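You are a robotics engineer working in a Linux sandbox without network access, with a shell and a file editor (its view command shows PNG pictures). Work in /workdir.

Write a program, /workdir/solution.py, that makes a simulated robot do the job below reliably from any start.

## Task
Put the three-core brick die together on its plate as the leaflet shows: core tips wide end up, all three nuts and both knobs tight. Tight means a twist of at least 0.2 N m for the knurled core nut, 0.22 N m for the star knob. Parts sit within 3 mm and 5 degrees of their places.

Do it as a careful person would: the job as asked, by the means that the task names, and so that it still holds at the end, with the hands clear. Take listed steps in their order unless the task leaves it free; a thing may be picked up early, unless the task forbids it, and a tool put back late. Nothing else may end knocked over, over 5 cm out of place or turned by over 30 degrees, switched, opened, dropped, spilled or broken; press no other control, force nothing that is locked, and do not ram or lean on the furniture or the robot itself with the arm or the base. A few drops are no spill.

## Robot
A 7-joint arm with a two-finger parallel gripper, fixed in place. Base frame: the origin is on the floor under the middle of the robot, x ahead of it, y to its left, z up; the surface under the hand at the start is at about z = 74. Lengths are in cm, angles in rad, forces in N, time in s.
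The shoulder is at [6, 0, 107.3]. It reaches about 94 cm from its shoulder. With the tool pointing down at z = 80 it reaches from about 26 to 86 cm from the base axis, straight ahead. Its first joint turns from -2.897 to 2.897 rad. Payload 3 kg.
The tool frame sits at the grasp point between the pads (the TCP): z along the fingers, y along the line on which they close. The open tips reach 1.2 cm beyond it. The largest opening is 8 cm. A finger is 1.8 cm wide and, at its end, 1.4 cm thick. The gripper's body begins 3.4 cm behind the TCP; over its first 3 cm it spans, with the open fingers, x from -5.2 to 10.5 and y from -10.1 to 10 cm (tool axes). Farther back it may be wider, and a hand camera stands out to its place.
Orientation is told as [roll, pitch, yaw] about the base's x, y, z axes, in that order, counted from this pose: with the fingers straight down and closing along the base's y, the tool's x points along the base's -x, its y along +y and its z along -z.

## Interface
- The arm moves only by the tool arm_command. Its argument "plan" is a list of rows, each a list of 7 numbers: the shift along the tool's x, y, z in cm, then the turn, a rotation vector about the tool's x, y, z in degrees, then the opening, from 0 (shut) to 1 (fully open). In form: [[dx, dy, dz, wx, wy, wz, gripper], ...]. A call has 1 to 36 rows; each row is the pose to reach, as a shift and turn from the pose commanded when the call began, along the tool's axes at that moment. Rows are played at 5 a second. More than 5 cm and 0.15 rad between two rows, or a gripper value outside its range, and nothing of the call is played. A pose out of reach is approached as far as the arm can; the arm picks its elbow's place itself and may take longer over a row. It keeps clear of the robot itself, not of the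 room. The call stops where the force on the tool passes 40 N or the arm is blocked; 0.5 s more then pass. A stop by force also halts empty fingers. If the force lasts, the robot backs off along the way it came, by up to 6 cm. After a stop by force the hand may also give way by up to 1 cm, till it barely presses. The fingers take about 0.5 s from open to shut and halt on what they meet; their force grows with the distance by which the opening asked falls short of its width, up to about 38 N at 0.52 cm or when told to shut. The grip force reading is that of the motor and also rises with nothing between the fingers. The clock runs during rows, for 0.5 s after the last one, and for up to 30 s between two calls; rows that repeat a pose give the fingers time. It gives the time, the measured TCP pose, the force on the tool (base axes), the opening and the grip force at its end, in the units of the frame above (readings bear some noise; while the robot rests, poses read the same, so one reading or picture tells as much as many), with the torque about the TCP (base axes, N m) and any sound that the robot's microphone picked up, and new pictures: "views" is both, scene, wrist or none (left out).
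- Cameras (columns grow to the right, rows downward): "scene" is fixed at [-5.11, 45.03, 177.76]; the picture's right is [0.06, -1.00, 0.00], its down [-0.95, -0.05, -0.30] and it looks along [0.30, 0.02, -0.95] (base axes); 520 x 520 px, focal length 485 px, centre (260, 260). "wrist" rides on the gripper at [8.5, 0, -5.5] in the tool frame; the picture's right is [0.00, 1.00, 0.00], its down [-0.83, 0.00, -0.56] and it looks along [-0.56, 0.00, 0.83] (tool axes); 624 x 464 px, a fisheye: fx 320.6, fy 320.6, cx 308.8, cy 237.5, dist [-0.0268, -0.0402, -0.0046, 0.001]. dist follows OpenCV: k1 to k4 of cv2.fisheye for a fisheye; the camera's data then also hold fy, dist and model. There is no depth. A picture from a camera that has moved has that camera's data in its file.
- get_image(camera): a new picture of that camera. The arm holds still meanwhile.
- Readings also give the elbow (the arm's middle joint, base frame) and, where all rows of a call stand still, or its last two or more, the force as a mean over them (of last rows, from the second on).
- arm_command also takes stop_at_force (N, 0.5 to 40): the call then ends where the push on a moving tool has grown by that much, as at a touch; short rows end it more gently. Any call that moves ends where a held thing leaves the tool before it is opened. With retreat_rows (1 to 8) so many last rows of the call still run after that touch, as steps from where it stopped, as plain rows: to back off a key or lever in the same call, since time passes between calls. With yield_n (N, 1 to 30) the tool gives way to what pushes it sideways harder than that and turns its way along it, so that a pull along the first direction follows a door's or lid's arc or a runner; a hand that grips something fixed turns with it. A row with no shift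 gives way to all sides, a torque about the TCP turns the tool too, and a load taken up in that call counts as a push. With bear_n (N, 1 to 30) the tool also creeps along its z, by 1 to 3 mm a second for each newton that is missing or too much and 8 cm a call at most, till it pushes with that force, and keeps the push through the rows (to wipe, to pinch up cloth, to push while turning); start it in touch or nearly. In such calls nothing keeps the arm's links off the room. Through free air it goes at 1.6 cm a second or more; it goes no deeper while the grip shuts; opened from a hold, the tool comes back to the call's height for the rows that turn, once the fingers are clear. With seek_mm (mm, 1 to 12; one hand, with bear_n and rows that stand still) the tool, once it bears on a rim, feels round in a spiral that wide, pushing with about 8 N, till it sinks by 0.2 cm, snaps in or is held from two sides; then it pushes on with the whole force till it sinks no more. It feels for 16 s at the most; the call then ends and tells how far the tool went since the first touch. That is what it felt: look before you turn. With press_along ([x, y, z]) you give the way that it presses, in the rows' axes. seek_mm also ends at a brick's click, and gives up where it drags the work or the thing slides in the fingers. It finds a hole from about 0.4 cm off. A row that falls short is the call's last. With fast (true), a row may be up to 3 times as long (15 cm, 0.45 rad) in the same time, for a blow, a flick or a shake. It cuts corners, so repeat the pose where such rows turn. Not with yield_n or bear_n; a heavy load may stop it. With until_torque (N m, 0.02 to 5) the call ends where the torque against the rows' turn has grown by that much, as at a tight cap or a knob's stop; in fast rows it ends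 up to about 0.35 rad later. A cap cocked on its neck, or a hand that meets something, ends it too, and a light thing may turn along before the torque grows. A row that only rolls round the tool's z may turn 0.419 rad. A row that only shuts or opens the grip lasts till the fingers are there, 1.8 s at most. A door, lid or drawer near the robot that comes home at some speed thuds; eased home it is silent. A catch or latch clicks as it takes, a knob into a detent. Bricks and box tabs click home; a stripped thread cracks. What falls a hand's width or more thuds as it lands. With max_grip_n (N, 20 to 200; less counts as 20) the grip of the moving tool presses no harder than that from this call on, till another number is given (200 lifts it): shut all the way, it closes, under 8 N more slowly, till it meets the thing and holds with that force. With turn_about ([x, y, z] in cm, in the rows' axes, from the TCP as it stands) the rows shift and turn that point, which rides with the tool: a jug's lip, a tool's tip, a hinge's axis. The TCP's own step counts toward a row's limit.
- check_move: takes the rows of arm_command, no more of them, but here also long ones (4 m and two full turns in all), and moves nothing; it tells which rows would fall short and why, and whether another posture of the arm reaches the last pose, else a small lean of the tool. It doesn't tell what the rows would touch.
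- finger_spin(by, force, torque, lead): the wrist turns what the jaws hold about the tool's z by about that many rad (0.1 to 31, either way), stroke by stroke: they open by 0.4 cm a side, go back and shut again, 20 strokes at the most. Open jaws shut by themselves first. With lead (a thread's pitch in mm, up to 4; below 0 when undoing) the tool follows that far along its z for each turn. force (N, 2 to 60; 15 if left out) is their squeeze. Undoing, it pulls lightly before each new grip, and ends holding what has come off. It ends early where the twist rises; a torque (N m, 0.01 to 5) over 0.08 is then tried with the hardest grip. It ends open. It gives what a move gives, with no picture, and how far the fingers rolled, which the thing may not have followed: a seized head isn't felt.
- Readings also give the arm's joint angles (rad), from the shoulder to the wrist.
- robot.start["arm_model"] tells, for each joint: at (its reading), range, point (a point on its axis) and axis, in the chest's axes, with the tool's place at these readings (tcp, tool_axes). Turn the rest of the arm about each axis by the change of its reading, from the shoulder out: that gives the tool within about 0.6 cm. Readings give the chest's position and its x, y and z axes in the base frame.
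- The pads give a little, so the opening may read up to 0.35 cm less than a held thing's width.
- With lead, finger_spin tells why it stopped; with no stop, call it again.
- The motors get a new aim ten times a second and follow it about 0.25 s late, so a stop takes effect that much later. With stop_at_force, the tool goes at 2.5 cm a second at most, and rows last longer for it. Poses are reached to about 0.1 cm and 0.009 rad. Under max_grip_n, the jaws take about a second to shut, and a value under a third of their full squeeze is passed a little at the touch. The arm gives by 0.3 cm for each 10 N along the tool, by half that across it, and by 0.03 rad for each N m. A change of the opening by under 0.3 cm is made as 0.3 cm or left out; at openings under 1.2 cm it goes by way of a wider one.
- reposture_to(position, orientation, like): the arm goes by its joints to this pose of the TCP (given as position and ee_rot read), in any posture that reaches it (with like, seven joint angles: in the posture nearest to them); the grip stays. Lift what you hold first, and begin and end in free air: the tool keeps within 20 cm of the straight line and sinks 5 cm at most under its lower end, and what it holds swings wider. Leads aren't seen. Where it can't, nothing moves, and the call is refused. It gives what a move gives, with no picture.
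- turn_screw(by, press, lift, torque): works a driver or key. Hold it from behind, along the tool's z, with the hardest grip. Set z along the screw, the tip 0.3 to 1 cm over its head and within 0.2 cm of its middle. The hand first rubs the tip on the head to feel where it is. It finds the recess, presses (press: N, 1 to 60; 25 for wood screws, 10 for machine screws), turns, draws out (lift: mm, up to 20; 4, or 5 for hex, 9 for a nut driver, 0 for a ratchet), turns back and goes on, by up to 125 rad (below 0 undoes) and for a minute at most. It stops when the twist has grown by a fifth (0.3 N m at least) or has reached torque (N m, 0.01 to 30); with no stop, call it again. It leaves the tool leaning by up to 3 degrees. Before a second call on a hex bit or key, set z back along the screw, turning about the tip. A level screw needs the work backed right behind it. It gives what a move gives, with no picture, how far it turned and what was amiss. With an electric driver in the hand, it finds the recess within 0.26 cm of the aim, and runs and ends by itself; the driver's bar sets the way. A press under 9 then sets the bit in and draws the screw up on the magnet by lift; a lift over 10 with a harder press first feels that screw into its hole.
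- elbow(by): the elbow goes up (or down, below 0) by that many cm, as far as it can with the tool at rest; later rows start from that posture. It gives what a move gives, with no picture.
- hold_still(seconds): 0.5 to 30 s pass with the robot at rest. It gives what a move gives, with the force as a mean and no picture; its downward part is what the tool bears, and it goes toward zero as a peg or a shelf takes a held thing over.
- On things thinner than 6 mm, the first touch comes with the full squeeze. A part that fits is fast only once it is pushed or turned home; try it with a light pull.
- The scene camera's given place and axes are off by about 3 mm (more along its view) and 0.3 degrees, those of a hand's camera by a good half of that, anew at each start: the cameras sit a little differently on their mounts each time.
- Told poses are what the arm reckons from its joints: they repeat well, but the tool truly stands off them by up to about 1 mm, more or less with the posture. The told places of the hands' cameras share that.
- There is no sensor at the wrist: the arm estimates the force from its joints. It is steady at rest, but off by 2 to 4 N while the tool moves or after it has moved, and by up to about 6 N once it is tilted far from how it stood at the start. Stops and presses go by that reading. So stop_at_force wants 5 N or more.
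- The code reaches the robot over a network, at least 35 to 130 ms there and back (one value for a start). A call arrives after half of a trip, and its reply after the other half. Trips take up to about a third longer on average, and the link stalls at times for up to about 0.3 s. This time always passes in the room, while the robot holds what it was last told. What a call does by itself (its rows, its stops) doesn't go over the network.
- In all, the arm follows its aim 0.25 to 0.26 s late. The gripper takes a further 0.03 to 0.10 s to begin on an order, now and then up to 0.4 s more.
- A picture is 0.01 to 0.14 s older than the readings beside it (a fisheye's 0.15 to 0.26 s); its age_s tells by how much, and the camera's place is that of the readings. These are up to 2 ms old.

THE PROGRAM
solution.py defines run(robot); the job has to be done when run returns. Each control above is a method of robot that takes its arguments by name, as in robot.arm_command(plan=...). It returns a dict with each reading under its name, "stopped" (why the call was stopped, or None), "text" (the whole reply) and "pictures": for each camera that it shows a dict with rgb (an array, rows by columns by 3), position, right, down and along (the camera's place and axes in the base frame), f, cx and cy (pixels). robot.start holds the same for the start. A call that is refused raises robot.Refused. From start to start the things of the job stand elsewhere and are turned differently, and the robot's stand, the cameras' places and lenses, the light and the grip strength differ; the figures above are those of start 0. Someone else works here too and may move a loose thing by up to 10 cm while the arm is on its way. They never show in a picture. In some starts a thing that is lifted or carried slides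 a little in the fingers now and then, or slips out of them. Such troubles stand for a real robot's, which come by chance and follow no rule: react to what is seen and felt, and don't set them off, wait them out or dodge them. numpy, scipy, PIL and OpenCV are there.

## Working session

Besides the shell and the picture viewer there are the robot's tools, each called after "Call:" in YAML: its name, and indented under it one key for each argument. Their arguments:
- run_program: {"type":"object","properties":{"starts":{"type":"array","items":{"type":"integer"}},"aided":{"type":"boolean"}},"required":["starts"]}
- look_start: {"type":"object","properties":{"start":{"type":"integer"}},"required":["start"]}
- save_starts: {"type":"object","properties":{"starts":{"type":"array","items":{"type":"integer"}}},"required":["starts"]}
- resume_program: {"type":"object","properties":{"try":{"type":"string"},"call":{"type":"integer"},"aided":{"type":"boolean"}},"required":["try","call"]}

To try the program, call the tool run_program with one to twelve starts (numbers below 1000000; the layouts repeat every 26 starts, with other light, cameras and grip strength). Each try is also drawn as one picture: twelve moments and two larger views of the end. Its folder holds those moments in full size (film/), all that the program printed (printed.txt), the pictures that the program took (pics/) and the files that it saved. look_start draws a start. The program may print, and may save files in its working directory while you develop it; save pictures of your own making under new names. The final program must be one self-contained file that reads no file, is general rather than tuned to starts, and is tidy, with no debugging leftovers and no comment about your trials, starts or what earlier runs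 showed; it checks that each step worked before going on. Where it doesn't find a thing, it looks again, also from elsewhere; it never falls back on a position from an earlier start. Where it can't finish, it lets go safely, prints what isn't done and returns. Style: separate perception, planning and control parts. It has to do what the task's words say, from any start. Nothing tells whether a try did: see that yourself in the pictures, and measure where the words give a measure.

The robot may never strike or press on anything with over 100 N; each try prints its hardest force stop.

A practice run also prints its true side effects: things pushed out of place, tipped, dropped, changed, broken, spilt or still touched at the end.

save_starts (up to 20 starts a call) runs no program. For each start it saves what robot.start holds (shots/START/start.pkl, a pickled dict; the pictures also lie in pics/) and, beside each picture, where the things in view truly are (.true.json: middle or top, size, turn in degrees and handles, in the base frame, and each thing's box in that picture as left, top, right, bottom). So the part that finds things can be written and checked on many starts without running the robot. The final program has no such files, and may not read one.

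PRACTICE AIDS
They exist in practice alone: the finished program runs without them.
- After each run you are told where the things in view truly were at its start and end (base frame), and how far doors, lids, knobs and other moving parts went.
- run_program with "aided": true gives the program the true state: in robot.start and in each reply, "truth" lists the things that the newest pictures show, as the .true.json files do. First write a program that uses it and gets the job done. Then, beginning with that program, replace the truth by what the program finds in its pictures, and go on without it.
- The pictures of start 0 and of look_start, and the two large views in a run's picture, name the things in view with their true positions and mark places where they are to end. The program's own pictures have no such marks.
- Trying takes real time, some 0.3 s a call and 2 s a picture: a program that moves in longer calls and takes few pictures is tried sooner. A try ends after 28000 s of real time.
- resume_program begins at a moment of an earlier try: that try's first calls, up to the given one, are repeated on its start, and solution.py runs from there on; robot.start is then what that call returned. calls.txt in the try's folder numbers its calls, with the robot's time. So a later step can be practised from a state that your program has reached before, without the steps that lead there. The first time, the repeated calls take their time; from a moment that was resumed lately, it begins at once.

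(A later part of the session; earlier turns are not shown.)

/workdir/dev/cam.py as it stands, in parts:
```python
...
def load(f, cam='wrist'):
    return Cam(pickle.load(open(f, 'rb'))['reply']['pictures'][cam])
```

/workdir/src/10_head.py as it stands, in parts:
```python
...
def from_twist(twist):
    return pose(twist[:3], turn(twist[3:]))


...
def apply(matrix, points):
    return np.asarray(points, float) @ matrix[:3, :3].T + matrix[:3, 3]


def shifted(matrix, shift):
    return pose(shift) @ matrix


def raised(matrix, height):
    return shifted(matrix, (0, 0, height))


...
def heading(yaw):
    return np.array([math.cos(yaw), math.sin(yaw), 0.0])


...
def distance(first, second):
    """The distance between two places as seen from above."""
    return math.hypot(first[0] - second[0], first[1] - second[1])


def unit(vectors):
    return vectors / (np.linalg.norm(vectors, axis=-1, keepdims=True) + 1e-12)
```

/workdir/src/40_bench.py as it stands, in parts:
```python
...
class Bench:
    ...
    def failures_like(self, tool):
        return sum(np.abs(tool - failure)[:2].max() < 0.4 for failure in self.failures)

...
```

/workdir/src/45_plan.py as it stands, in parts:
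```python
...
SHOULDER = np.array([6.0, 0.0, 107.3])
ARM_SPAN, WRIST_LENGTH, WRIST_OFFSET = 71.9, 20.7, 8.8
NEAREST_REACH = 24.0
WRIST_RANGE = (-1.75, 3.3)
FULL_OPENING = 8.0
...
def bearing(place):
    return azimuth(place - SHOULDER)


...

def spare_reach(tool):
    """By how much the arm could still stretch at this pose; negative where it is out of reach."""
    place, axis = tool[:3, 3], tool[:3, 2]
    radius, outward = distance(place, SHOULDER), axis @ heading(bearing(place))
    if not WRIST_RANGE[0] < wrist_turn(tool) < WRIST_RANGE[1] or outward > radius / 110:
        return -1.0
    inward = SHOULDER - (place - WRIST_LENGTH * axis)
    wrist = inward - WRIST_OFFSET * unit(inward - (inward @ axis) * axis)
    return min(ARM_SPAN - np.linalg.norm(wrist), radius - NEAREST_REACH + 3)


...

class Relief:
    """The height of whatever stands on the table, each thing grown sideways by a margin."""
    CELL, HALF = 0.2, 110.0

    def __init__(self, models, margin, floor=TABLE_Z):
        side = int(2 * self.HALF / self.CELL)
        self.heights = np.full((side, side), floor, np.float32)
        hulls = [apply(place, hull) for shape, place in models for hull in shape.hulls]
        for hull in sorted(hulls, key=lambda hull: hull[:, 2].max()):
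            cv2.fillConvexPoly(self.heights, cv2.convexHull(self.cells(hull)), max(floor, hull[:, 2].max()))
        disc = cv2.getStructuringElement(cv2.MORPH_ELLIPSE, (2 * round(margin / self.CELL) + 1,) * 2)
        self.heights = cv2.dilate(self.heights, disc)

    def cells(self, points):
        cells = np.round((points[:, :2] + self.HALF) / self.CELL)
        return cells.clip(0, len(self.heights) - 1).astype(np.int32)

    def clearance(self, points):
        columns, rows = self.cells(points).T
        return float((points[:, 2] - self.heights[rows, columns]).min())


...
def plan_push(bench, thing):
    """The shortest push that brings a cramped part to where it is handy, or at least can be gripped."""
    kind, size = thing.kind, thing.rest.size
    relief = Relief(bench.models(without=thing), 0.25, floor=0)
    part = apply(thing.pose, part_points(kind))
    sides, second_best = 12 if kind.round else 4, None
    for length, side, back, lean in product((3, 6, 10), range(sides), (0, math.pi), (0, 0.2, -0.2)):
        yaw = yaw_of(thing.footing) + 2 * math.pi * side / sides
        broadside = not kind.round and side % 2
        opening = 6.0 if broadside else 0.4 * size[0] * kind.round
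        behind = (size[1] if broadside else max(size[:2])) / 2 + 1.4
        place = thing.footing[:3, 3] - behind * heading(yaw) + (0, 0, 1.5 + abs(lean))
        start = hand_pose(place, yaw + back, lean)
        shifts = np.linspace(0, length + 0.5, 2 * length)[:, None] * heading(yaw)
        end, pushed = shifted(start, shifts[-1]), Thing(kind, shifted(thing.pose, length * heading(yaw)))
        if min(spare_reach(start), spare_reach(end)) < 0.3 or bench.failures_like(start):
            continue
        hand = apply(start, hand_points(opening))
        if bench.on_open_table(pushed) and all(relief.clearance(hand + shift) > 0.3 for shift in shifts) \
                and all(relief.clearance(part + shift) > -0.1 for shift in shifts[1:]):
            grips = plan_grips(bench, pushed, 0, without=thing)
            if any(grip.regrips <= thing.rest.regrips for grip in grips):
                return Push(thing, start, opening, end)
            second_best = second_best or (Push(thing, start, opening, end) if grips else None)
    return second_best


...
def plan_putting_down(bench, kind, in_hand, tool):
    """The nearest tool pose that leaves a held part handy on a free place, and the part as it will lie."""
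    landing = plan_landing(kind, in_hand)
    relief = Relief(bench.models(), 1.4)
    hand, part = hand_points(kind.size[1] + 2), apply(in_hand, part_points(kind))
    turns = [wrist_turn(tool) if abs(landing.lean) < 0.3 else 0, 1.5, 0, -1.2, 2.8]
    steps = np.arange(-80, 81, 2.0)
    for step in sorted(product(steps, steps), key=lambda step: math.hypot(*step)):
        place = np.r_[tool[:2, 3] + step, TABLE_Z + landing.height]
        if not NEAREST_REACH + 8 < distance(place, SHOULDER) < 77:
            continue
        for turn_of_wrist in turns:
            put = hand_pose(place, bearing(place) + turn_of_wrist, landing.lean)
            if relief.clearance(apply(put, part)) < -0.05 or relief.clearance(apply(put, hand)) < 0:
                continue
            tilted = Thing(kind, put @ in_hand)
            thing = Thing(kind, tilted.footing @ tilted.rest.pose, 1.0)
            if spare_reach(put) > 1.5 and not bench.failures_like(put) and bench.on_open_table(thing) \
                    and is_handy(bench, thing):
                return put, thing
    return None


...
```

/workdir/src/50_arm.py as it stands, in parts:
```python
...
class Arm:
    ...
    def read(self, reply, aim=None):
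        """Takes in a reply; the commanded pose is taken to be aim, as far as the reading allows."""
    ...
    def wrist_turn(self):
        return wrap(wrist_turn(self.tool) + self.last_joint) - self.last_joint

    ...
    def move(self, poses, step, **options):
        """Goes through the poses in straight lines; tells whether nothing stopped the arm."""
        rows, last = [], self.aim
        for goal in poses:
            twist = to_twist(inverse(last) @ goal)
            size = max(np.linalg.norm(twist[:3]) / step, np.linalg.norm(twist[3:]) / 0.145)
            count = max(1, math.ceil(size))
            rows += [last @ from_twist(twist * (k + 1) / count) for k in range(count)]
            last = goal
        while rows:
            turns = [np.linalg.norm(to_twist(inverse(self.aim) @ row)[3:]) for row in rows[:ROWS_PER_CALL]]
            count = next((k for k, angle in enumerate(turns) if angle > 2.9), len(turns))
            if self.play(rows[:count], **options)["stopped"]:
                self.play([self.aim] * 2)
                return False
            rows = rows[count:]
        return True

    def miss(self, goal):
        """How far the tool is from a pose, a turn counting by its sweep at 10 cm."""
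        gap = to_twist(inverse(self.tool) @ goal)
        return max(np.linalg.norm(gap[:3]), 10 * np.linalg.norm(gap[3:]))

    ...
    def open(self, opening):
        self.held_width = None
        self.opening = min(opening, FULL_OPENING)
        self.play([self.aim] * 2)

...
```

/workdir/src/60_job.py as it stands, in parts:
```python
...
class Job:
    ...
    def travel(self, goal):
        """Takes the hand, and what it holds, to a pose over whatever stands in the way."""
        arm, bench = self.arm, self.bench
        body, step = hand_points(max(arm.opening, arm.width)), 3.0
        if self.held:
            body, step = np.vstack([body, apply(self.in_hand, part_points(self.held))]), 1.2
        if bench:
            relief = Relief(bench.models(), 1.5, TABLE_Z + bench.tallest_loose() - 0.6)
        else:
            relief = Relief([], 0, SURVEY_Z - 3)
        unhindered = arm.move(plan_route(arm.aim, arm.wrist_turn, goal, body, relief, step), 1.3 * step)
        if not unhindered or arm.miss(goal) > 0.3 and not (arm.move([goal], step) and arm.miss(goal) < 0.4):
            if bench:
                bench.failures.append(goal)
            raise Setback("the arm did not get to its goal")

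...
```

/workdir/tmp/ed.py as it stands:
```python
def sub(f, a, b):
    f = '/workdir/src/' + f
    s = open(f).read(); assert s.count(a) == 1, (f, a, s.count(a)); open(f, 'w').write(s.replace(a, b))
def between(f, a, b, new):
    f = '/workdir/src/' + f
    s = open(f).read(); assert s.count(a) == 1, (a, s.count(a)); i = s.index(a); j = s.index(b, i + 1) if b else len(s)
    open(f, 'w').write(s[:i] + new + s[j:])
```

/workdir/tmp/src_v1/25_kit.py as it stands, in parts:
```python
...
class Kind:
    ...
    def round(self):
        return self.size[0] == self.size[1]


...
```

```bash
cd /workdir; cat dev/x12.py; echo; cat runs/020_start8/printed.txt | head -60; cat runs/021_start8/printed.txt | head -80; cat runs/021_start8/log.txt | head -80; cat tmp/ed.py; cat src/20_shapes.py
```

```text
_read = Arm.read
VERB = [False]
def read(self, reply, aim=None):
    if VERB[0]: print(reply['time'], reply['position'], np.round(reply['joint angles'], 2), reply['elbow'], [ (k, v) for k, v in reply.items() if 'short' in k or 'short' in str(v)[:0]], re.findall(r'[^.]*short[^\n]*', reply['text'])[:1])
    return _read(self, reply, aim)
import re
Arm.read = read
def run(robot):
    job = Job(robot); arm = job.arm
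    job.survey()
    bench = job.bench
    bench.open_seats = [s for s in bench.open_seats if s.kind in (CLAMP, KNOB)]
    job.travel(hand_pose((53.7, 18.6, 85.8), 0))
    VERB[0] = True
    try:
        job.fetch(CLAMP)
        print('got it'); arm.open(3); job.held = None
    except Setback as s:
        print(s)
    def check(p, yaw):
        t = to_twist(inverse(arm.aim) @ hand_pose(p, yaw))
        r = robot.check_move(plan=[[*t[:3].tolist(), *np.degrees(t[3:]).tolist(), 0.4]])
        print('   check', p, yaw, r['text'][:260].replace('\n', ' | '))
    p = arm.tool[:3, 3].round(1)
    check(p + (0, 0, 3), arm.yaw); check(p + (0, -3, 0), arm.yaw); check(p + (3, 0, 0), arm.yaw); check(p, arm.yaw - 0.5)
    arm.move([shifted(arm.aim, (6, 0, 6))], 2)
    arm.read(robot.elbow(by=40))
    arm.move([shifted(arm.aim, (6, 0, 0))], 2)
    arm.read(robot.elbow(by=40))

(45, 15, 90) 0.7 miss 0.05 [ 0.35 -0.07  0.02  2.67  0.    0.54 -0.33] wt 0.33
(40, 15, 84) 1.53 miss 0.06 [ 0.39  0.02  0.03  2.81 -0.01  0.31 -1.11] wt 1.11
(32.4, 14.6, 82.4) 1.53 miss 0.04 [ 0.43 -0.06  0.08  3.02  0.02  0.18 -1.03] wt 1.02
   check (33.5, 5.5, 82.4) 1.53 every row is in reach
   check (31.6, -7.4, 82.4) 1.53 every row is in reach
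(33.5, 5.5, 82.4) 1.53 miss 0.02 [-0.99 -0.64  1.6   2.96  1.36  0.65 -2.21] wt 1.33
(34, 0, 82.4) 1.53 miss 0.02 [-1.18 -0.61  1.6   2.96  1.35  0.63 -2.4 ] wt 1.53
(31.6, -7.4, 82.4) 1.53 miss 0.08 [-1.39 -0.58  1.55  3.    1.34  0.59 -2.67] wt 1.81
(45, 0, 86) 1.53 miss 0.05 [-1.47 -0.69  1.65  2.66  1.11  0.78 -2.29] wt 1.53
(45, 0, 86) 0 miss 0.06 [-1.46 -0.92  1.64  2.64  1.27  0.98 -0.84] wt 0.00
(45, 0, 86) 0 miss 0.06 [-1.46 -0.92  1.64  2.64  1.27  0.98 -0.84] wt 0.00
0 76 34 every row is in reach
0 76 32 every row is in reach
0 76 30 every row is in reach
0 76 28 every row is in reach
0 76 26 would fall short: row 1 (row 1: the arm would meet the robot's body; short by 0.9 cm and 0.0 rad; no clear posture reaches the last pose from here; it
0 82.4 34 every row is in reach
0 82.4 32 every row is in reach
0 82.4 30 would fall short: row 1 (row 1: joint 4 at its end (1 is at the shoulder); short by 1.3 cm and 0.0 rad; another posture of the arm reaches the last po
0 82.4 28 would fall short: row 1 (row 1: joint 4 at its end (1 is at the shoulder); short by 3.4 cm and 0.0 rad; another posture of the arm reaches the last po
0 82.4 26 would fall short: row 1 (row 1: joint 4 at its end (1 is at the shoulder); short by 5.6 cm and 0.0 rad; another posture of the arm reaches the last po
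0 90 34 every row is in reach
0 90 32 every row is in reach
0 90 30 would fall short: row 1 (row 1: joint 2, 4 at its end (1 is at the shoulder); short by 1.6 cm and 0.0 rad; another posture of the arm reaches the last
0 90 28 would fall short: row 1 (row 1: joint 4 at its end (1 is at the shoulder); short by 4.0 cm and 0.0 rad; another posture of the arm reaches the last po
0 90 26 would fall short: row 1 (row 1: joint 4 at its end (1 is at the shoulder); short by 5.9 cm and 0.0 rad; another posture of the arm reaches the last po
(45, 0, 86) 0 miss 0.06 [-1.46 -0.92  1.64  2.64  1.27  0.98 -0.84] wt 0.00
(45, 0, 86) 1.53 miss 0.04 [-1.47 -0.69  1.65  2.66  1.11  0.79 -2.3 ] wt 1.53
1.53 76 34 every row is in reach
1.53 76 32 every row is in reach
1.53 76 30 every row is in reach
1.53 76 28 every row is in reach
1.53 76 26 every row is in reach
1.53 82.4 34 every row is in reach
1.53 82.4 32 every row is in reach
1.53 82.4 30 would fall short: row 1 (row 1: joint 4 at its end (1 is at the shoulder); short by 1.3 cm and 0.0 rad; another posture of the arm reaches the last po
1.53 82.4 28 would fall short: row 1 (row 1: joint 4 at its end (1 is at the shoulder); short by 3.4 cm and 0.0 rad; another posture of the arm reaches the last po
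1.53 82.4 26 would fall short: row 1 (row 1: joint 4 at its end (1 is at the shoulder); short by 5.8 cm and 0.0 rad; another posture of the arm reaches the last po
1.53 90 34 every row is in reach
1.53 90 32 every row is in reach
1.53 90 30 would fall short: row 1 (row 1: joint 2, 4 at its end (1 is at the shoulder); short by 1.6 cm and 0.0 rad; another posture of the arm reaches the last
1.53 90 28 would fall short: row 1 (row 1: joint 4 at its end (1 is at the shoulder); short by 4.0 cm and 0.0 rad; another posture of the arm reaches the last po
1.53 90 26 would fall short: row 1 (row 1: joint 4 at its end (1 is at the shoulder); short by 5.9 cm and 0.0 rad; another posture of the arm reaches the last po
(45, 0, 86) 0 miss 0.06 [-1.45 -0.92  1.63  2.64  1.27  0.98 -0.84] wt -0.00
(45, 0, 86) -1.53 miss 0.05 [-1.45 -1.07  1.62  2.64  1.35  1.12  0.65] wt -1.53
-1.53 76 34 every row is in reach
-1.53 76 32 every row is in reach
-1.53 76 30 every row is in reach
-1.53 76 28 every row is in reach
-1.53 76 26 every row is in reach
-1.53 82.4 34 every row is in reach
-1.53 82.4 32 every row is in reach
-1.53 82.4 30 would fall short: row 1 (row 1: joint 4 at its end (1 is at the shoulder); short by 1.3 cm and 0.0 rad; another posture of the arm reaches the last po
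-1.53 82.4 28 would fall short: row 1 (row 1: joint 4 at its end (1 is at the shoulder); short by 3.4 cm and 0.0 rad; another posture of the arm reaches the last po
-1.53 82.4 26 would fall short: row 1 (row 1: joint 4 at its end (1 is at the shoulder); short by 5.6 cm and 0.0 rad; another posture of the arm reaches the last po
-1.53 90 34 every row is in reach
-1.53 90 32 every row is in reach
-1.53 90 30 would fall short: row 1 (row 1: joint 2, 4 at its end (1 is at the shoulder); short by 1.6 cm and 0.0 rad; another posture of the arm reaches the last
-1.53 90 28 would fall short: row 1 (row 1: joint 4 at its end (1 is at the shoulder); short by 4.0 cm and 0.0 rad; another posture of the arm reaches the last po
-1.53 90 26 would fall short: row 1 (row 1: joint 4 at its end (1 is at the shoulder); short by 5.9 cm and 0.0 rad; another posture of the arm reaches the last po
87.2 [35.74, -8.32, 82.5] [-0.19 -0.05 -0.09  3.   -0.04  0.19 -1.82] [12.31, -2.0, 139.31] [] []
88.2 [35.74, -8.32, 82.49] [-0.19 -0.05 -0.09  3.   -0.04  0.19 -1.82] [12.31, -2.0, 139.31] [] []
90.1 [35.75, -8.34, 80.47] [-0.18  0.05 -0.09  2.99  0.02  0.1  -1.86] [15.5, -2.37, 138.52] [] []
92.9 [35.72, -8.3, 75.45] [-0.26  0.3   0.01  2.93  0.07 -0.09 -1.9 ] [22.6, -4.39, 135.1] [] []
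94.9 [35.72, -4.73, 75.53] [-0.16  0.29  0.03  2.95  0.12 -0.1  -1.82] [22.69, -2.4, 135.19] [] []
95.7 [35.68, -5.16, 75.53] [-0.17  0.29  0.03  2.95  0.11 -0.1  -1.82] [22.69, -2.61, 135.21] [] []
97.0 [35.69, -5.13, 82.44] [-0.03 -0.07 -0.16  3.02 -0.07  0.18 -1.7 ] [12.0, -1.51, 139.4] [] []
98.8 [35.73, -5.23, 82.49] [-0.04 -0.07 -0.16  3.02 -0.07  0.18 -1.7 ] [12.0, -1.51, 139.4] [] []
99.8 [35.73, -5.23, 82.49] [-0.04 -0.07 -0.16  3.02 -0.07  0.18 -1.7 ] [12.0, -1.51, 139.4] [] []
104.4 [31.5, -5.82, 82.32] [-1.28 -0.42  1.46  3.03  1.23  0.44 -2.56] [10.49, 13.8, 136.59] [] []
105.3 [31.51, -5.82, 82.32] [-1.28 -0.42  1.46  3.03  1.22  0.44 -2.56] [10.41, 13.79, 136.59] [] []
107.7 [31.53, -5.8, 80.32] [-1.6  -0.3   1.77  3.    1.31  0.31 -2.64] [14.4, 10.8, 136.99] [] []
110.2 [31.53, -5.76, 75.37] [-1.96 -0.57  2.22  2.86  1.75  0.45 -2.96] [20.2, 17.11, 131.3] [] []
111.2 [31.52, -5.79, 75.28] [-1.96 -0.57  2.22  2.86  1.76  0.46 -2.97] [20.19, 17.21, 131.21] [] []
113.0 [31.53, -5.79, 75.28] [-1.96 -0.57  2.22  2.86  1.76  0.46 -2.97] [20.19, 17.21, 131.21] [] []
120.3 [33.19, -16.06, 77.89] [-2.12 -0.69  1.99  2.79  1.53  0.62 -0.26] [24.3, 15.3, 129.61] [] []
123.1 [33.58, -17.77, 78.32] [-2.15 -0.72  1.96  2.76  1.51  0.65  0.2 ] [25.2, 15.21, 128.87] [] []
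124.0 [33.58, -17.77, 78.32] [-2.15 -0.72  1.96  2.76  1.51  0.65  0.2 ] [25.2, 15.21, 128.87] [] []
126.2 [33.61, -17.78, 76.76] [-2.21 -0.76  2.04  2.74  1.58  0.65  0.16] [26.48, 15.21, 127.61] [] []
127.9 [33.61, -17.75, 75.26] [-2.26 -0.8   2.1   2.71  1.64  0.66  0.13] [27.79, 15.29, 126.31] [] []
129.5 [33.6, -17.73, 75.26] [-2.26 -0.8   2.1   2.71  1.64  0.66  0.13] [27.7, 15.3, 126.3] [] []
131.0 [33.54, -17.77, 82.22] [-1.96 -0.68  1.73  2.82  1.33  0.68  0.32] [21.48, 16.09, 131.1] [] []
133.3 [32.67, -22.15, 82.31] [-2.15 -0.68  1.76  2.77  1.29  0.7   0.21] [24.41, 13.21, 130.91] [] []
134.2 [32.67, -22.14, 82.31] [-2.15 -0.68  1.75  2.77  1.29  0.7   0.21] [24.41, 13.21, 130.91] [] []
135.9 [32.7, -22.13, 80.33] [-2.25 -0.7   1.87  2.74  1.37  0.67  0.16] [26.01, 12.31, 130.0] [] []
138.5 [32.71, -22.11, 75.31] [-2.43 -0.8   2.11  2.66  1.58  0.66  0.03] [30.09, 11.41, 126.2] [] []
139.5 [32.69, -22.13, 75.32] [-2.43 -0.8   2.11  2.66  1.58  0.66  0.03] [30.1, 11.32, 126.22] [] []
140.9 [32.69, -22.11, 75.3] [-2.44 -0.8   2.1   2.66  1.57  0.67  0.03] [30.1, 11.19, 126.3] [] []
got it
142.1 [32.69, -22.12, 75.32] [-2.43 -0.8   2.1   2.66  1.58  0.67  0.03] [30.08, 11.3, 126.31] [] []
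   check [ 32.7 -22.1  78.3] -1.7699999999999996 every row is in reach
   check [ 32.7 -25.1  75.3] -1.7699999999999996 every row is in reach
   check [ 35.7 -22.1  75.3] -1.7699999999999996 every row is in reach
   check [ 32.7 -22.1  75.3] -2.2699999999999996 every row is in reach
143.8 [38.74, -22.15, 81.37] [-2.26 -0.73  1.89  2.62  1.26  0.72  0.32] [26.63, 12.71, 129.21] [] []
145.2 [38.69, -22.13, 81.3] [-2.65 -0.32  2.22  2.68  0.77  0.36  0.63] [21.9, 0.99, 135.81] [] []
146.6 [44.68, -22.15, 81.32] [-2.55 -0.51  2.17  2.5   0.92  0.53  0.61] [25.91, 5.22, 132.62] [] []
147.7 [44.68, -22.15, 81.32] [-2.72 -0.4   2.32  2.52  0.73  0.44  0.73] [24.5, 1.6, 134.21] [] []
      (v001)
plate 0.8865047097206116 [54.02  4.67 75.  ]
      (v002)
      (v003)
      (v004)
      (v005)
      (v006)
leaflet [32 2112 0 0 0 41] mount [ 0.28 -0.16 -0.16  0.    0.    0.  ] plate [53.7008 4.998 73.9974 -0.0002 -0.0001 -1.5697]
      (v007)
  survey (-26, -9) [1, 0, 0, 0, 4, 2, 1, 0]
      (v008)
  survey (26, -9) [1, 2, 3, 3, 4, 2, 2, 2]
      (v009)
  survey (0, -9) [1, 3, 3, 3, 3, 3, 2, 2]
      (v010)
  survey (30, 8) [1, 3, 3, 3, 3, 3, 2, 2]
      (v011)
  survey (-30, 8) [1, 3, 3, 3, 4, 2, 2, 2]
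   Push [35.69  7.61 74.49] rest 0 r 31 turn 1.85 [0. 0.] open 0.0 regrips 0 cost 0.0
      (v012)
      seen (1.1, 0, array([-0.01,  0.03,  0.  ]))
   Push [35.68 10.67 74.5 ] rest 0 r 32 turn 1.75 [0. 0.] open 0.0 regrips 0 cost 0.0
      (v013)
      seen (1.1, 0, array([-0.05,  0.  , -0.  ]))
   Grip [31.68 -1.34 74.51] rest 0 r 26 turn 1.76 [0. 0.] open 4.0 regrips 1 cost 13.5
      (v014)
      seen (1.1, 0, array([ 0.02,  0.  , -0.01]))
      (v015)
      at part 0.97 0.91 [-1 -0 1 0 0 -0]
      width 1.79 1.8
   aside [ 32.64 -22.14  74.5 ] rest 0 turn -1.20 [-0.01  0.  ] Landing(lean=np.float64(-0.01), height=np.float64(1.3094496016579593), regrips=np.int64(0), cost=np.float64(0.08638283893201851))
      (v016)
      in hand clamp bar firm 0.90 [0 -1 -0 -0 1 -0]
   aside [ 32.69 -22.12  74.5 ] rest 0 turn -1.20 [-0.01  0.  ] Landing(lean=np.float64(-0.01), height=np.float64(1.3015577236927975), regrips=np.int64(0), cost=np.float64(0.08109620386972963))
      put -0.04
   Grip [ 32.69 -22.12  74.5 ] rest 0 r 35 turn -1.08 [0. 0.] open 4.0 regrips 0 cost 0.2
      (v017)
      seen (1.1, 0, array([ 0.01, -0.02,  0.01]))
      (v018)
      at part 1.00 0.99 [-2 0 2 0 -0 0]
      width 1.79 1.8
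def sub(f, a, b):
    f = '/workdir/src/' + f
    s = open(f).read(); assert s.count(a) == 1, (f, a, s.count(a)); open(f, 'w').write(s.replace(a, b))
def between(f, a, b, new):
    f = '/workdir/src/' + f
    s = open(f).read(); assert s.count(a) == 1, (a, s.count(a)); i = s.index(a); j = s.index(b, i + 1) if b else len(s)
    open(f, 'w').write(s[:i] + new + s[j:])
# =============================================================================
# The kit: each part has its origin in the middle of its underside, x along it
# =============================================================================

TABLE_Z = 74.0
PLATE_HEIGHT = 2.2
NOTCH_DEPTH = 1.3
WALL_X, WALL_Y = 13.6, 6.9
CORE_PITCH = 7.2
ROD_TOP = 6.2
DOWEL_HEIGHT = 1.4
CORNER_PIN_HEIGHT = 3.9
LINER_X, DOWEL_SPAN = 6.675, 4.0
STUD_HEIGHT = 5.0
POST_HEIGHT = 2.9
LEAFLET_SIDE, LEAFLET_SLOPE = 29.7, math.radians(62)


class Shape:
    """A rigid thing: sharp edges to look for, and convex solids that hide what lies behind."""

    def __init__(self):
        self.points = np.zeros((0, 3))
        self.tangents = np.zeros((0, 3))
        self.cones = []
        self.knees = []
        self.solids = []
        self.hulls = []

    def add_edge(self, points, tangents):
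        self.points = np.vstack([self.points, points])
        self.tangents = np.vstack([self.tangents, unit(np.broadcast_to(tangents, points.shape))])

    def add_line(self, start, end):
        start, end = np.array(start, float), np.array(end, float)
        length = np.linalg.norm(end - start)
        count = int(np.clip(length / 0.25, 5, 12 + length * 1.5))
        share = np.linspace(0.15, length - 0.15, count)[:, None] / length
        self.add_edge(start + share * (end - start), end - start)

    def add_outline(self, corners, z):
        for start, end in zip(corners, corners[1:] + corners[:1]):
            self.add_line((*start, z), (*end, z))

    def add_ring(self, x, y, z, radius, lobes=0, depth=0.0):
        count = int(12 + 16 * radius)
        angle = np.arange(count) * 2 * math.pi / count

        def rim(a):
            r = radius + depth * np.cos(lobes * a)
            return np.c_[x + r * np.cos(a), y + r * np.sin(a), np.full(count, z)]

        self.add_edge(rim(angle), rim(angle + 0.01) - rim(angle - 0.01))

    def add_block(self, low, high, edges=True):
        (x0, y0, z0), (x1, y1, z1) = low, high
        self.solids.append(np.c_[np.vstack([np.eye(3), -np.eye(3)]), [x1, y1, z1, -x0, -y0, -z0]])
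        self.hulls.append(np.array(list(product(*zip(low, high))), float))
        if edges:
            corners = [(x0, y0), (x1, y0), (x1, y1), (x0, y1)]
            self.add_outline(corners, z1)
            self.add_outline(corners, z0)
            for corner in corners:
                self.add_line((*corner, z0), (*corner, z1))

    def add_cone(self, x, y, z0, z1, r0, r1=None, outline=True):
        r1 = r0 if r1 is None else r1
        angle = np.arange(12) * math.pi / 6
        slope = (r1 - r0) / (z1 - z0)
        normals = np.c_[np.cos(angle), np.sin(angle), np.full(12, -slope)]
        sides = np.c_[normals, normals @ (x, y, z0) + 0.96 * r0] / math.hypot(1, slope)
        self.solids.append(np.vstack([sides, (0, 0, 1, z1), (0, 0, -1, -z0)]))
        self.hulls.append(np.vstack([normals * (r, r, 0) + (x, y, z) for z, r in ((z0, r0), (z1, r1))]))
        if outline:
            self.cones.append((x, y, z0, z1, r0, r1))

    def add_pin(self, x, y, z0, z1, radius, tip_radius):
        self.add_cone(x, y, z0, z1 - 0.15, radius)
        if tip_radius > 0.2:
            self.add_ring(x, y, z1, tip_radius)

    def add_knee(self, below, knee, above):
        """A blunt edge of a turned profile, which shows only where it is part of the outline."""
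        out = np.array([heading(angle) for angle in np.arange(36) * math.pi / 18])
        normals = [(z1 - z0) * out + (0, 0, r0 - r1) for (z0, r0), (z1, r1) in ((below, knee), (knee, above))]
        self.knees.append((knee[1] * out + (0, 0, knee[0]), np.cross((0, 0, 1), out), *normals))

    def add_shape(self, other, place):
        """Joins another shape to this one, at a pose that is turned about z only."""
        back, rotation = inverse(place), place[:3, :3]
        self.add_edge(apply(place, other.points), other.tangents @ rotation.T)
        self.cones += [(*apply(place, (x, y, z0)), z1 + place[2, 3], r0, r1)
                       for x, y, z0, z1, r0, r1 in other.cones]
        self.solids += [np.c_[planes[:, :3] @ back[:3, :3], planes[:, 3] - planes[:, :3] @ back[:3, 3]]
                        for planes in other.solids]
        self.hulls += [apply(place, hull) for hull in other.hulls]

    def edges_from(self, eye):
        """The sharp edges, and the outlines of the round faces as seen from eye."""
        points, tangents = [self.points], [self.tangents]
        for x, y, z0, z1, r0, r1 in self.cones:
            radius_at_eye = r0 + (r1 - r0) * (eye[2] - z0) / (z1 - z0)
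            ratio = radius_at_eye / (math.hypot(eye[0] - x, eye[1] - y) + 1e-9)
            if abs(ratio) > 0.95:
                continue
            share = np.linspace(0.15, 0.85, int(3 + 1.5 * (z1 - z0)))[:, None]
            for side in (-1, 1):
                out = heading(math.atan2(eye[1] - y, eye[0] - x) + side * math.acos(ratio))
                start, end = (x, y, z0) + r0 * out, (x, y, z1) + r1 * out
                points.append(start + share * (end - start))
                tangents.append(np.tile(unit(end - start), (len(share), 1)))
        for ring, around, below, above in self.knees:
            outline = ((eye - ring) * below).sum(axis=1) * ((eye - ring) * above).sum(axis=1) < 0
            points.append(ring[outline])
            tangents.append(around[outline])
        return np.vstack(points), np.vstack(tangents)

    def hides(self, eye, points, margin):
        """Which points lie behind this shape, grown by margin, as seen from eye."""
        hidden = np.zeros(len(points), bool)
        rays = points - eye
        for planes in self.solids:
            room = planes[:, 3] + margin - planes[:, :3] @ eye
            rate = rays @ planes[:, :3].T
            rate[np.abs(rate) < 1e-9] = 1e-9
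            crossing = room / rate
            enter = np.where(rate < 0, crossing, 0.0).max(axis=1).clip(0)
            leave = np.where(rate > 0, crossing, 1.0).min(axis=1).clip(max=1)
            hidden |= enter < leave
        return hidden


def plate_shape():
    shape, top = Shape(), PLATE_HEIGHT
    floor = top - NOTCH_DEPTH
    outer = [(-17, -9), (17, -9), (17, 9), (-17, 9)]
    half = [(12.7, -6), (12.7, -0.87), (14.57, -0.87), (14.57, 0.87), (12.7, 0.87), (12.7, 6)]
    shape.add_outline(outer, top)
    shape.add_outline(half + [(-x, -y) for x, y in half], top)
    for s in (-1, 1):
        def block(x0, x1, y0, y1, z0, z1, edges=False):
            corners = np.array([(s * x0, s * y0, z0), (s * x1, s * y1, z1)])
            shape.add_block(corners.min(axis=0), corners.max(axis=0), edges)

        block(-17, 17, 6, 9, 0, top)
        block(12.7, 17, 0.87, 9, 0, top)
        block(12.7, 17, -9, -0.87, 0, top)
        block(14.57, 17, -9, 9, 0, top)
        block(12.7, 17, -9, 9, 0, floor)
        block(-0.63, 0.63, 6.03, 7.77, top, top + POST_HEIGHT, edges=True)
        shape.add_pin(0, s * WALL_Y, top + POST_HEIGHT, top + STUD_HEIGHT, 0.4, 0.3)
        for t in (-1, 1):
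            shape.add_ring(t * 15.7, s * 7.5, top, 0.5)
            shape.add_pin(t * WALL_X, s * WALL_Y, top, top + CORNER_PIN_HEIGHT, 0.29, 0.15)
            for x in (LINER_X - DOWEL_SPAN, LINER_X + DOWEL_SPAN):
                shape.add_pin(t * x, s * WALL_Y, top, top + DOWEL_HEIGHT, 0.29, 0.15)
    return shape


def bar_shape(length, width, height, holes=(), rods=()):
    shape = Shape()
    shape.add_block((-length / 2, -width / 2, 0), (length / 2, width / 2, height))
    for x, radius in holes:
        shape.add_ring(x, 0, height, radius)
        shape.add_ring(x, 0, 0, radius)
    for x in rods:
        shape.add_pin(x, 0, height, ROD_TOP, 0.4, 0.3)
    return shape


def round_shape(profile, bore):
    """A turned part with a bore, from its (height, radius) profile."""
    shape = Shape()
    for z, radius in (profile[-1], profile[0]):
        shape.add_ring(0, 0, z, radius)
        shape.add_ring(0, 0, z, bore)
    for (z0, r0), (z1, r1) in zip(profile, profile[1:]):
        shape.add_cone(0, 0, z0, z1, r0, r1, outline=z1 - z0 > 0.3)
    for corners in zip(profile, profile[1:], profile[2:]):
        shape.add_knee(*corners)
    return shape


def knob_shape():
    """A six-lobed star on a round hub."""
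    shape = Shape()
    for z in (0.4, 1.6):
        shape.add_ring(0, 0, z, 1.66, lobes=6, depth=0.13)
    shape.add_ring(0, 0, 1.6, 0.42)
    shape.add_cone(0, 0, 0.4, 1.6, 1.58, outline=False)
    for lobe in np.arange(6) * math.pi / 3:
        shape.add_cone(*1.15 * heading(lobe)[:2], 0.4, 1.6, 0.64, outline=False)
    shape.add_ring(0, 0, 0, 0.9)
    shape.add_ring(0, 0, 0, 0.42)
    shape.add_cone(0, 0, 0, 0.4, 0.9, outline=False)
    return shape


def leaflet_shape(length):
    """A sheet that leans back from its foot, as a flight of narrow steps."""
    shape = Shape()
    for y in np.arange(0, LEAFLET_SIDE * math.cos(LEAFLET_SLOPE), 0.5):
        top = (y + 0.5) * math.tan(LEAFLET_SLOPE) + 1
        shape.add_block((-length / 2, y, 0), (length / 2, y + 2, top), edges=False)
    return shape


def finger_blocks(opening):
    blocks = []
    for y0, y1, z0, z1, x in ((0, 1.45, -0.9, 1.1, 0.9), (0.9, 2.1, -2.2, -0.9, 1.0),
                              (0.9, 2.7, -3.4, -1.6, 1.05)):
        y0, y1 = y0 + opening / 2, y1 + opening / 2
        blocks += [((-x, y0, z0), (x, y1, z1)), ((-x, -y1, z0), (x, -y0, z1))]
    return blocks


def hand_shape(opening):
    """What the wrist camera sees of the gripper, in the tool frame."""
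    shape = Shape()
    for low, high in [((-3.0, -10, -9), (2.2, 10, -3.4)), *finger_blocks(opening)]:
        shape.add_block(low, high, edges=False)
    return shape
```

```bash
cd /workdir; ls shots | tr '\n' ' '; ls shots/8 shots/8/pics; python - <<'P'
import json,glob,math
for s in range(26):
    fs=glob.glob(f'shots/{s}/pics/*.true.json')
    T={}
    for f in fs:
        z=json.load(open(f))
        z=z if isinstance(z,list) else z.get('things',z)
        for t in z:
            T[(t['name'],tuple(round(v) for v in t['centre']))]=t
    out=[]
    for (n,c),t in T.items():
        r=math.hypot(t['centre'][0]-6,t['centre'][1])
        if r<34: out.append((n[:10],round(r,1),c[:2],t.get('turn',t.get('yaw'))))
    print(s,out)
P
```

```text
0 1 10 11 12 13 14 15 16 17 18 19 2 20 21 22 23 24 25 3 4 5 6 7 8 9 shots/8:
pics
start.pkl

shots/8/pics:
000_scene.json
000_scene.png
000_scene.true.json
000_wrist.json
000_wrist.png
000_wrist.true.json
0 []
1 [('core sleev', 31.0, (31, 19), 113.0), ('clamp bar', 32.2, (18, 30), -52.0)]
2 []
3 []
4 [('clamp bar', 33.2, (21, 30), 131.0)]
5 []
6 []
7 []
8 [('clamp bar', 25.7, (32, -1), 88.0), ('clamp bar', 30.7, (36, 8), -90.0)]
9 [('clamp bar', 29.4, (25, -22), 46.0)]
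10 []
11 [('clamp bar', 26.7, (19, -24), -141.0), ('clamp bar', 32.8, (34, -18), -135.0)]
12 [('clamp bar', 28.0, (29, -16), -133.0), ('clamp bar', 33.0, (35, -15), -135.0)]
13 []
14 [('core sleev', 31.9, (36, -12), 99.0), ('clamp bar', 33.7, (36, 16), -83.0)]
15 [('knurled co', 33.4, (34, 18), -38.0)]
16 []
17 []
18 [('clamp bar', 31.8, (34, 15), -91.0)]
19 [('clamp bar', 28.4, (15, -27), 43.0), ('clamp bar', 32.4, (33, -18), -135.0)]
20 [('clamp bar', 33.3, (22, 29), -45.0)]
21 [('clamp bar', 33.0, (19, 30), -44.0)]
22 []
23 []
24 [('clamp bar', 28.3, (26, 20), -44.0)]
25 [('clamp bar', 32.8, (24, 27), -45.0)]
```

```bash
cd /workdir; ls runs/019_start8 | grep -v '^v' ; tail -40 runs/019_start8/log.txt | cut -c1-220; tail -25 runs/019_start8/calls.txt | cut -c1-260
```

```text
calls.txt
film
film.png
log.txt
pics
printed.txt
solution.py
   Grip [41.34 38.8  75.48] rest 0 r 52 turn 0.53 [0. 0.] open 4.0 regrips 0 cost 0.6
      (v075)
      seen (0.95, 0, array([ 0.01,  0.01, -0.  ]))
      (v076)
      at part 0.76 0.64 [-0 0 1 -0 0 1]
      width 1.79 1.8
      (v077)
      in hand long liner firm 0.76 [-2 -0 -1 -0 1 -0]
      plate 0.76 965 [9 -2 0 0 -0 -2]
      down 0.01 [-2.2, 2.6, -0.8] [0.05 0.05 0.01]
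      (v078)
      plate 0.72 1340 [8 -2 0 1 -0 -1]
      sits 0.94 87 [6 4 -6 -0 -1 1]
clamp bar [0.  6.9] t 641.2
   Push [31.75 -1.38 74.5 ] rest 0 r 26 turn 1.03 [0. 0.] open 0.0 regrips 0 cost 0.0
      (v079)
      seen (1.06, 0, array([0., 0., 0.]))
   Grip [31.57 -7.37 74.5 ] rest 0 r 27 turn 1.81 [0. 0.] open 2.8 regrips 0 cost 1.8
SETBACK the arm did not get to its goal
      (v080)
   Grip [31.57 -7.37 74.5 ] rest 0 r 27 turn -1.33 [0. 0.] open 2.8 regrips 0 cost 3.0
SETBACK a move was refused (row 1 steps farther than a row can; nothing moved)
      (v081)
   Grip [31.57 -7.37 74.5 ] rest 0 r 27 turn -1.33 [0. 0.] open 2.8 regrips 0 cost 2.9
SETBACK a move was refused (the rows must be a list of 1 to 36 entries)
      (v082)
   Grip [31.57 -7.37 74.5 ] rest 0 r 27 turn -1.33 [0. 0.] open 2.8 regrips 0 cost 2.9
SETBACK a move was refused (the rows must be a list of 1 to 36 entries)
      (v083)
   Grip [31.57 -7.37 74.5 ] rest 0 r 27 turn -1.33 [0. 0.] open 2.8 regrips 0 cost 2.9
SETBACK a move was refused (the rows must be a list of 1 to 36 entries)
      (v084)
   Grip [31.57 -7.37 74.5 ] rest 0 r 27 turn -1.33 [0. 0.] open 2.8 regrips 0 cost 2.9
SETBACK a move was refused (the rows must be a list of 1 to 36 entries)
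      (v085)
   Grip [31.57 -7.37 74.5 ] rest 0 r 27 turn -1.33 [0. 0.] open 2.8 regrips 0 cost 2.9
SETBACK a move was refused (the rows must be a list of 1 to 36 entries)
      (v086)
   Grip [31.57 -7.37 74.5 ] rest 0 r 27 turn -1.33 [0. 0.] open 2.8 regrips 0 cost 2.9
SETBACK a move was refused (the rows must be a list of 1 to 36 entries)
260 657.6 s arm_command
261 659.4 s arm_command
262 660.1 s arm_command
263 660.9 s arm_command
264 661.8 s arm_command
265 664.5 s arm_command
266 665.3 s arm_command
267 666.2 s arm_command
268 668.5 s arm_command
269 669.4 s arm_command
270 670.4 s arm_command
271 672.7 s arm_command
272 673.5 s arm_command
273 674.4 s arm_command
274 676.7 s arm_command
275 677.5 s arm_command
276 678.5 s arm_command
277 680.8 s arm_command
278 681.6 s arm_command
279 682.5 s arm_command
280 684.8 s arm_command
281 685.6 s arm_command
282 686.6 s arm_command
283 688.9 s arm_command
284 689.7 s arm_command
```

```bash
cd /workdir; cp -r src tmp/src_bak_1400; python - <<'P'
exec(open('/workdir/tmp/ed.py').read())
sub('45_plan.py','''ARM_SPAN, WRIST_LENGTH, WRIST_OFFSET = 71.9, 20.7, 8.8
NEAREST_REACH = 24.0
''','''SHORTEST_SPAN, LONGEST_SPAN = 21.9, 71.9
WRIST_LENGTH, WRIST_OFFSET = 20.7, 8.8
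FOOT_RADIUS, NEAREST_REACH = 16.5, 31.0
HAND_ENDS = np.array([(10.6, 0, -4.7), (10.6, 0, -9), (0, 10.1, -3.4), (0, -10.1, -3.4)])
''')
between('45_plan.py','def spare_reach(tool):','class Relief:','''def arm_span(tool):
    """The distance from the shoulder to the wrist."""
    axis = tool[:3, 2]
    inward = SHOULDER - (tool[:3, 3] - WRIST_LENGTH * axis)
    return np.linalg.norm(inward - WRIST_OFFSET * unit(inward - (inward @ axis) * axis))


def too_near(tool):
    """Whether the elbow cannot fold far enough for this pose, or the hand would meet the arm's foot."""
    nearest = min(distance(end, SHOULDER) for end in apply(tool, HAND_ENDS))
    return arm_span(tool) < SHORTEST_SPAN or nearest < FOOT_RADIUS


def not_too_near(tool):
    while too_near(tool):
        tool = shifted(tool, 0.2 * heading(bearing(tool[:3, 3])))
    return tool


def spare_reach(tool):
    """By how much the arm could still stretch at this pose; negative where it is out of reach."""
    place, axis = tool[:3, 3], tool[:3, 2]
    radius, outward = distance(place, SHOULDER), axis @ heading(bearing(place))
    if not WRIST_RANGE[0] < wrist_turn(tool) < WRIST_RANGE[1] or outward > radius / 110:
        return -1.0
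    return -1.0 if too_near(raised(tool, 1.5)) else LONGEST_SPAN - arm_span(tool)


def within_reach(place, farthest):
    """The nearest place that is neither too close to the arm's foot nor beyond farthest."""
    radius = np.clip(distance(place, SHOULDER), NEAREST_REACH, farthest)
    return np.r_[(SHOULDER + radius * heading(bearing(place)))[:2], place[2]]


''')
sub('45_plan.py','if not NEAREST_REACH + 8 < distance','if not NEAREST_REACH + 1 < distance')
sub('45_plan.py','(0, math.pi), (0, 0.2, -0.2)):','(0, math.pi), (0, 0.2, -0.2, 0.35, -0.35)):')
sub('45_plan.py','if min(spare_reach(start), spare_reach(end)) < 0.3 or bench.failures_like(start):','if any(spare_reach(shifted(start, shift)) < 0.3 for shift in shifts) or bench.failures_like(start):')
sub('50_arm.py','rows += [last @ from_twist(twist * (k + 1) / count) for k in range(count)]','rows += [not_too_near(last @ from_twist(twist * (k + 1) / count)) for k in range(count)]')
sub('50_arm.py','''                return False
            rows = rows[count:]
''','''                return False
            if self.miss(rows[count - 1]) > 1.5:
                return False
            rows = rows[count:]
''')
sub('60_job.py','''        arm, bench = self.arm, self.bench
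        body, step = hand_points''','''        arm, bench, goal = self.arm, self.bench, not_too_near(goal)
        body, step = hand_points''')
P
cat dev/t_plan2.py | head -60; python - <<'P'
import json
z=json.load(open('/workdir/shots/8/pics/000_scene.true.json')); print(type(z)); print(z[:3] if isinstance(z,list) else z)
P
```

```text
import sys,time; sys.path.insert(0,'/workdir/dev')
from dbg import *
P,L=plate_of('012_start4'); rng=np.random.default_rng(int(sys.argv[1]))
for kind in PARTS:
  for rest in kind.rests[1:]:
    for rep in range(2):
        b=Bench(Thing(PLATE,P),Thing(LEAFLET,L)); b.firm_ground+=list(apply(P,[(x,y,0) for x in(-42,45) for y in(-24,20)])[:,:2])
        x=rng.choice([-1,1])*rng.uniform(30,40); th=Thing(kind,P@flat_pose(x,rng.uniform(-18,8),0,rng.uniform(0,6.3))@rest.pose,1.0); b.loose=[th]
        out=f'{kind.name} r{distance(th.place,SHOULDER):.0f}:'; t=time.time()
        for step in range(5):
            g=plan_handling(b,[th],0)
            if g is None: out+=' NONE'; break
            if isinstance(g,Push): out+=' PUSH'; break
            out+=f' [{kind.rests.index(th.rest)} lean {hand_angles(g.tool)[1]:.1f} t{wrist_turn(g.tool):.1f}'
            if not g.regrips: break
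            ih=settle_in_jaws(kind,inverse(g.tool)@th.pose); b.loose=[]; ld_=plan_landing(kind,ih)
            r=plan_putting_down(b,kind,ih,g.tool)
            if r is None: out+=' NOSPOT'; break
            tilt=kind.angles_to_rests((r[0]@ih)[2,:3]).min(); drop=apply(r[0]@ih,kind.corners)[:,2].min()-74
            th=r[1]; b.loose=[th]; out+=f'>{ld_.lean:.2f} t{wrist_turn(r[0]):.1f} tilt{tilt:.2f} drop{drop:.2f} d{distance(r[0][:3,3],g.tool[:3,3]):.0f}]'
        print(out,'%.0fs'%(time.time()-t))
<class 'dict'>
{'time_s': 0.0, 'things': [{'name': 'core bridge', 'centre': [41.6, 13.8, 77.1], 'size': [29.0, 1.6, 6.2], 'yaw': -87.0, 'tilt': 0, 'foot_top_z': [74.0, 80.2], 'box': [226, 318, 277, 330]}, {'name': 'core sleeve', 'centre': [45.1, -14.9, 74.9], 'size': [1.8, 1.8, 1.8], 'yaw': 44.0, 'tilt': 0, 'foot_top_z': [74.0, 75.8], 'box': [340, 319, 350, 329]}, {'name': 'core tip', 'centre': [57.7, -17.5, 75.1], 'size': [3.4, 3.4, 2.2], 'yaw': -76.0, 'tilt': 0, 'foot_top_z': [74.0, 76.2], 'box': [357, 261, 373, 277]}, {'name': 'core sleeve', 'centre': [66.5, -1.6, 74.9], 'size': [1.8, 1.8, 1.8], 'yaw': -178.0, 'tilt': 0, 'foot_top_z': [74.0, 75.8], 'box': [294, 215, 303, 226]}, {'name': 'core tip', 'centre': [63.2, -17.2, 75.1], 'size': [3.4, 3.4, 2.2], 'yaw': -85.0, 'tilt': 0, 'foot_top_z': [74.0, 76.2], 'box': [359, 237, 376, 253]}, {'name': 'core sleeve', 'centre': [47.7, -21.7, 74.9], 'size': [1.8, 1.8, 1.8], 'yaw': 35.0, 'tilt': 0, 'foot_top_z': [74.0, 75.8], 'box': [374, 312, 384, 322]}, {'name': 'core tip', 'centre': [70.7, -29.2, 75.1], 'size': [3.4, 3.4, 2.2], 'yaw': 16.0, 'tilt': 0, 'foot_top_z': [74.0, 76.2], 'box': [417, 214, 434, 230]}, {'name': 'short liner', 'centre': [71.4, 38.8, 75.5], 'size': [11.9, 1.8, 3.0], 'yaw': 65.0, 'tilt': 0, 'foot_top_z': [74.0, 77.0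], 'box': [101, 152, 150, 191]}, {'name': 'short liner', 'centre': [49.2, 31.8, 75.5], 'size': [11.9, 1.8, 3.0], 'yaw': 62.0, 'tilt': 0, 'foot_top_z': [74.0, 77.0], 'box': [109, 248, 138, 276]}, {'name': 'short liner', 'centre': [57.9, 35.2, 75.5], 'size': [11.9, 1.8, 3.0], 'yaw': -81.0, 'tilt': 0, 'foot_top_z': [74.0, 77.0], 'box': [99, 223, 156, 236]}, {'name': 'short liner', 'centre': [64.6, 31.8, 75.5], 'size': [11.9, 1.8, 3.0], 'yaw': -86.0, 'tilt': 0, 'foot_top_z': [74.0, 77.0], 'box': [121, 195, 177, 212]}, {'name': 'long liner', 'centre': [41.3, 38.8, 75.5], 'size': [15.6, 1.8, 3.0], 'yaw': 78.0, 'tilt': 0, 'foot_top_z': [74.0, 77.0], 'box': [57, 280, 130, 317]}, {'name': 'clamp bar', 'centre': [31.7, -1.4, 74.5], 'size': [29.0, 1.8, 1.0], 'yaw': 88.0, 'tilt': 0, 'foot_top_z': [74.0, 75.0], 'box': [203, 356, 341, 395]}, {'name': 'long liner', 'centre': [34.0, 35.0, 75.5], 'size': [15.6, 1.8, 3.0], 'yaw': 84.0, 'tilt': 0, 'foot_top_z': [74.0, 77.0], 'box': [65, 319, 140, 349]}, {'name': 'clamp bar', 'centre': [35.7, 7.6, 74.5], 'size': [29.0, 1.8, 1.0], 'yaw': -90.0, 'tilt': 0, 'foot_top_z': [74.0, 75.0], 'box': [173, 335, 302, 366]}, {'name': 'knurled core nut', 'centre': [39.7, -16.5, 74.6], 'size': [2.7, 2.7, 1.3], 'yaw': 13.0, 'tilt': 0, 'foot_top_z': [74.0, 75.3], 'box': [343, 344, 356, 357]}]}
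```

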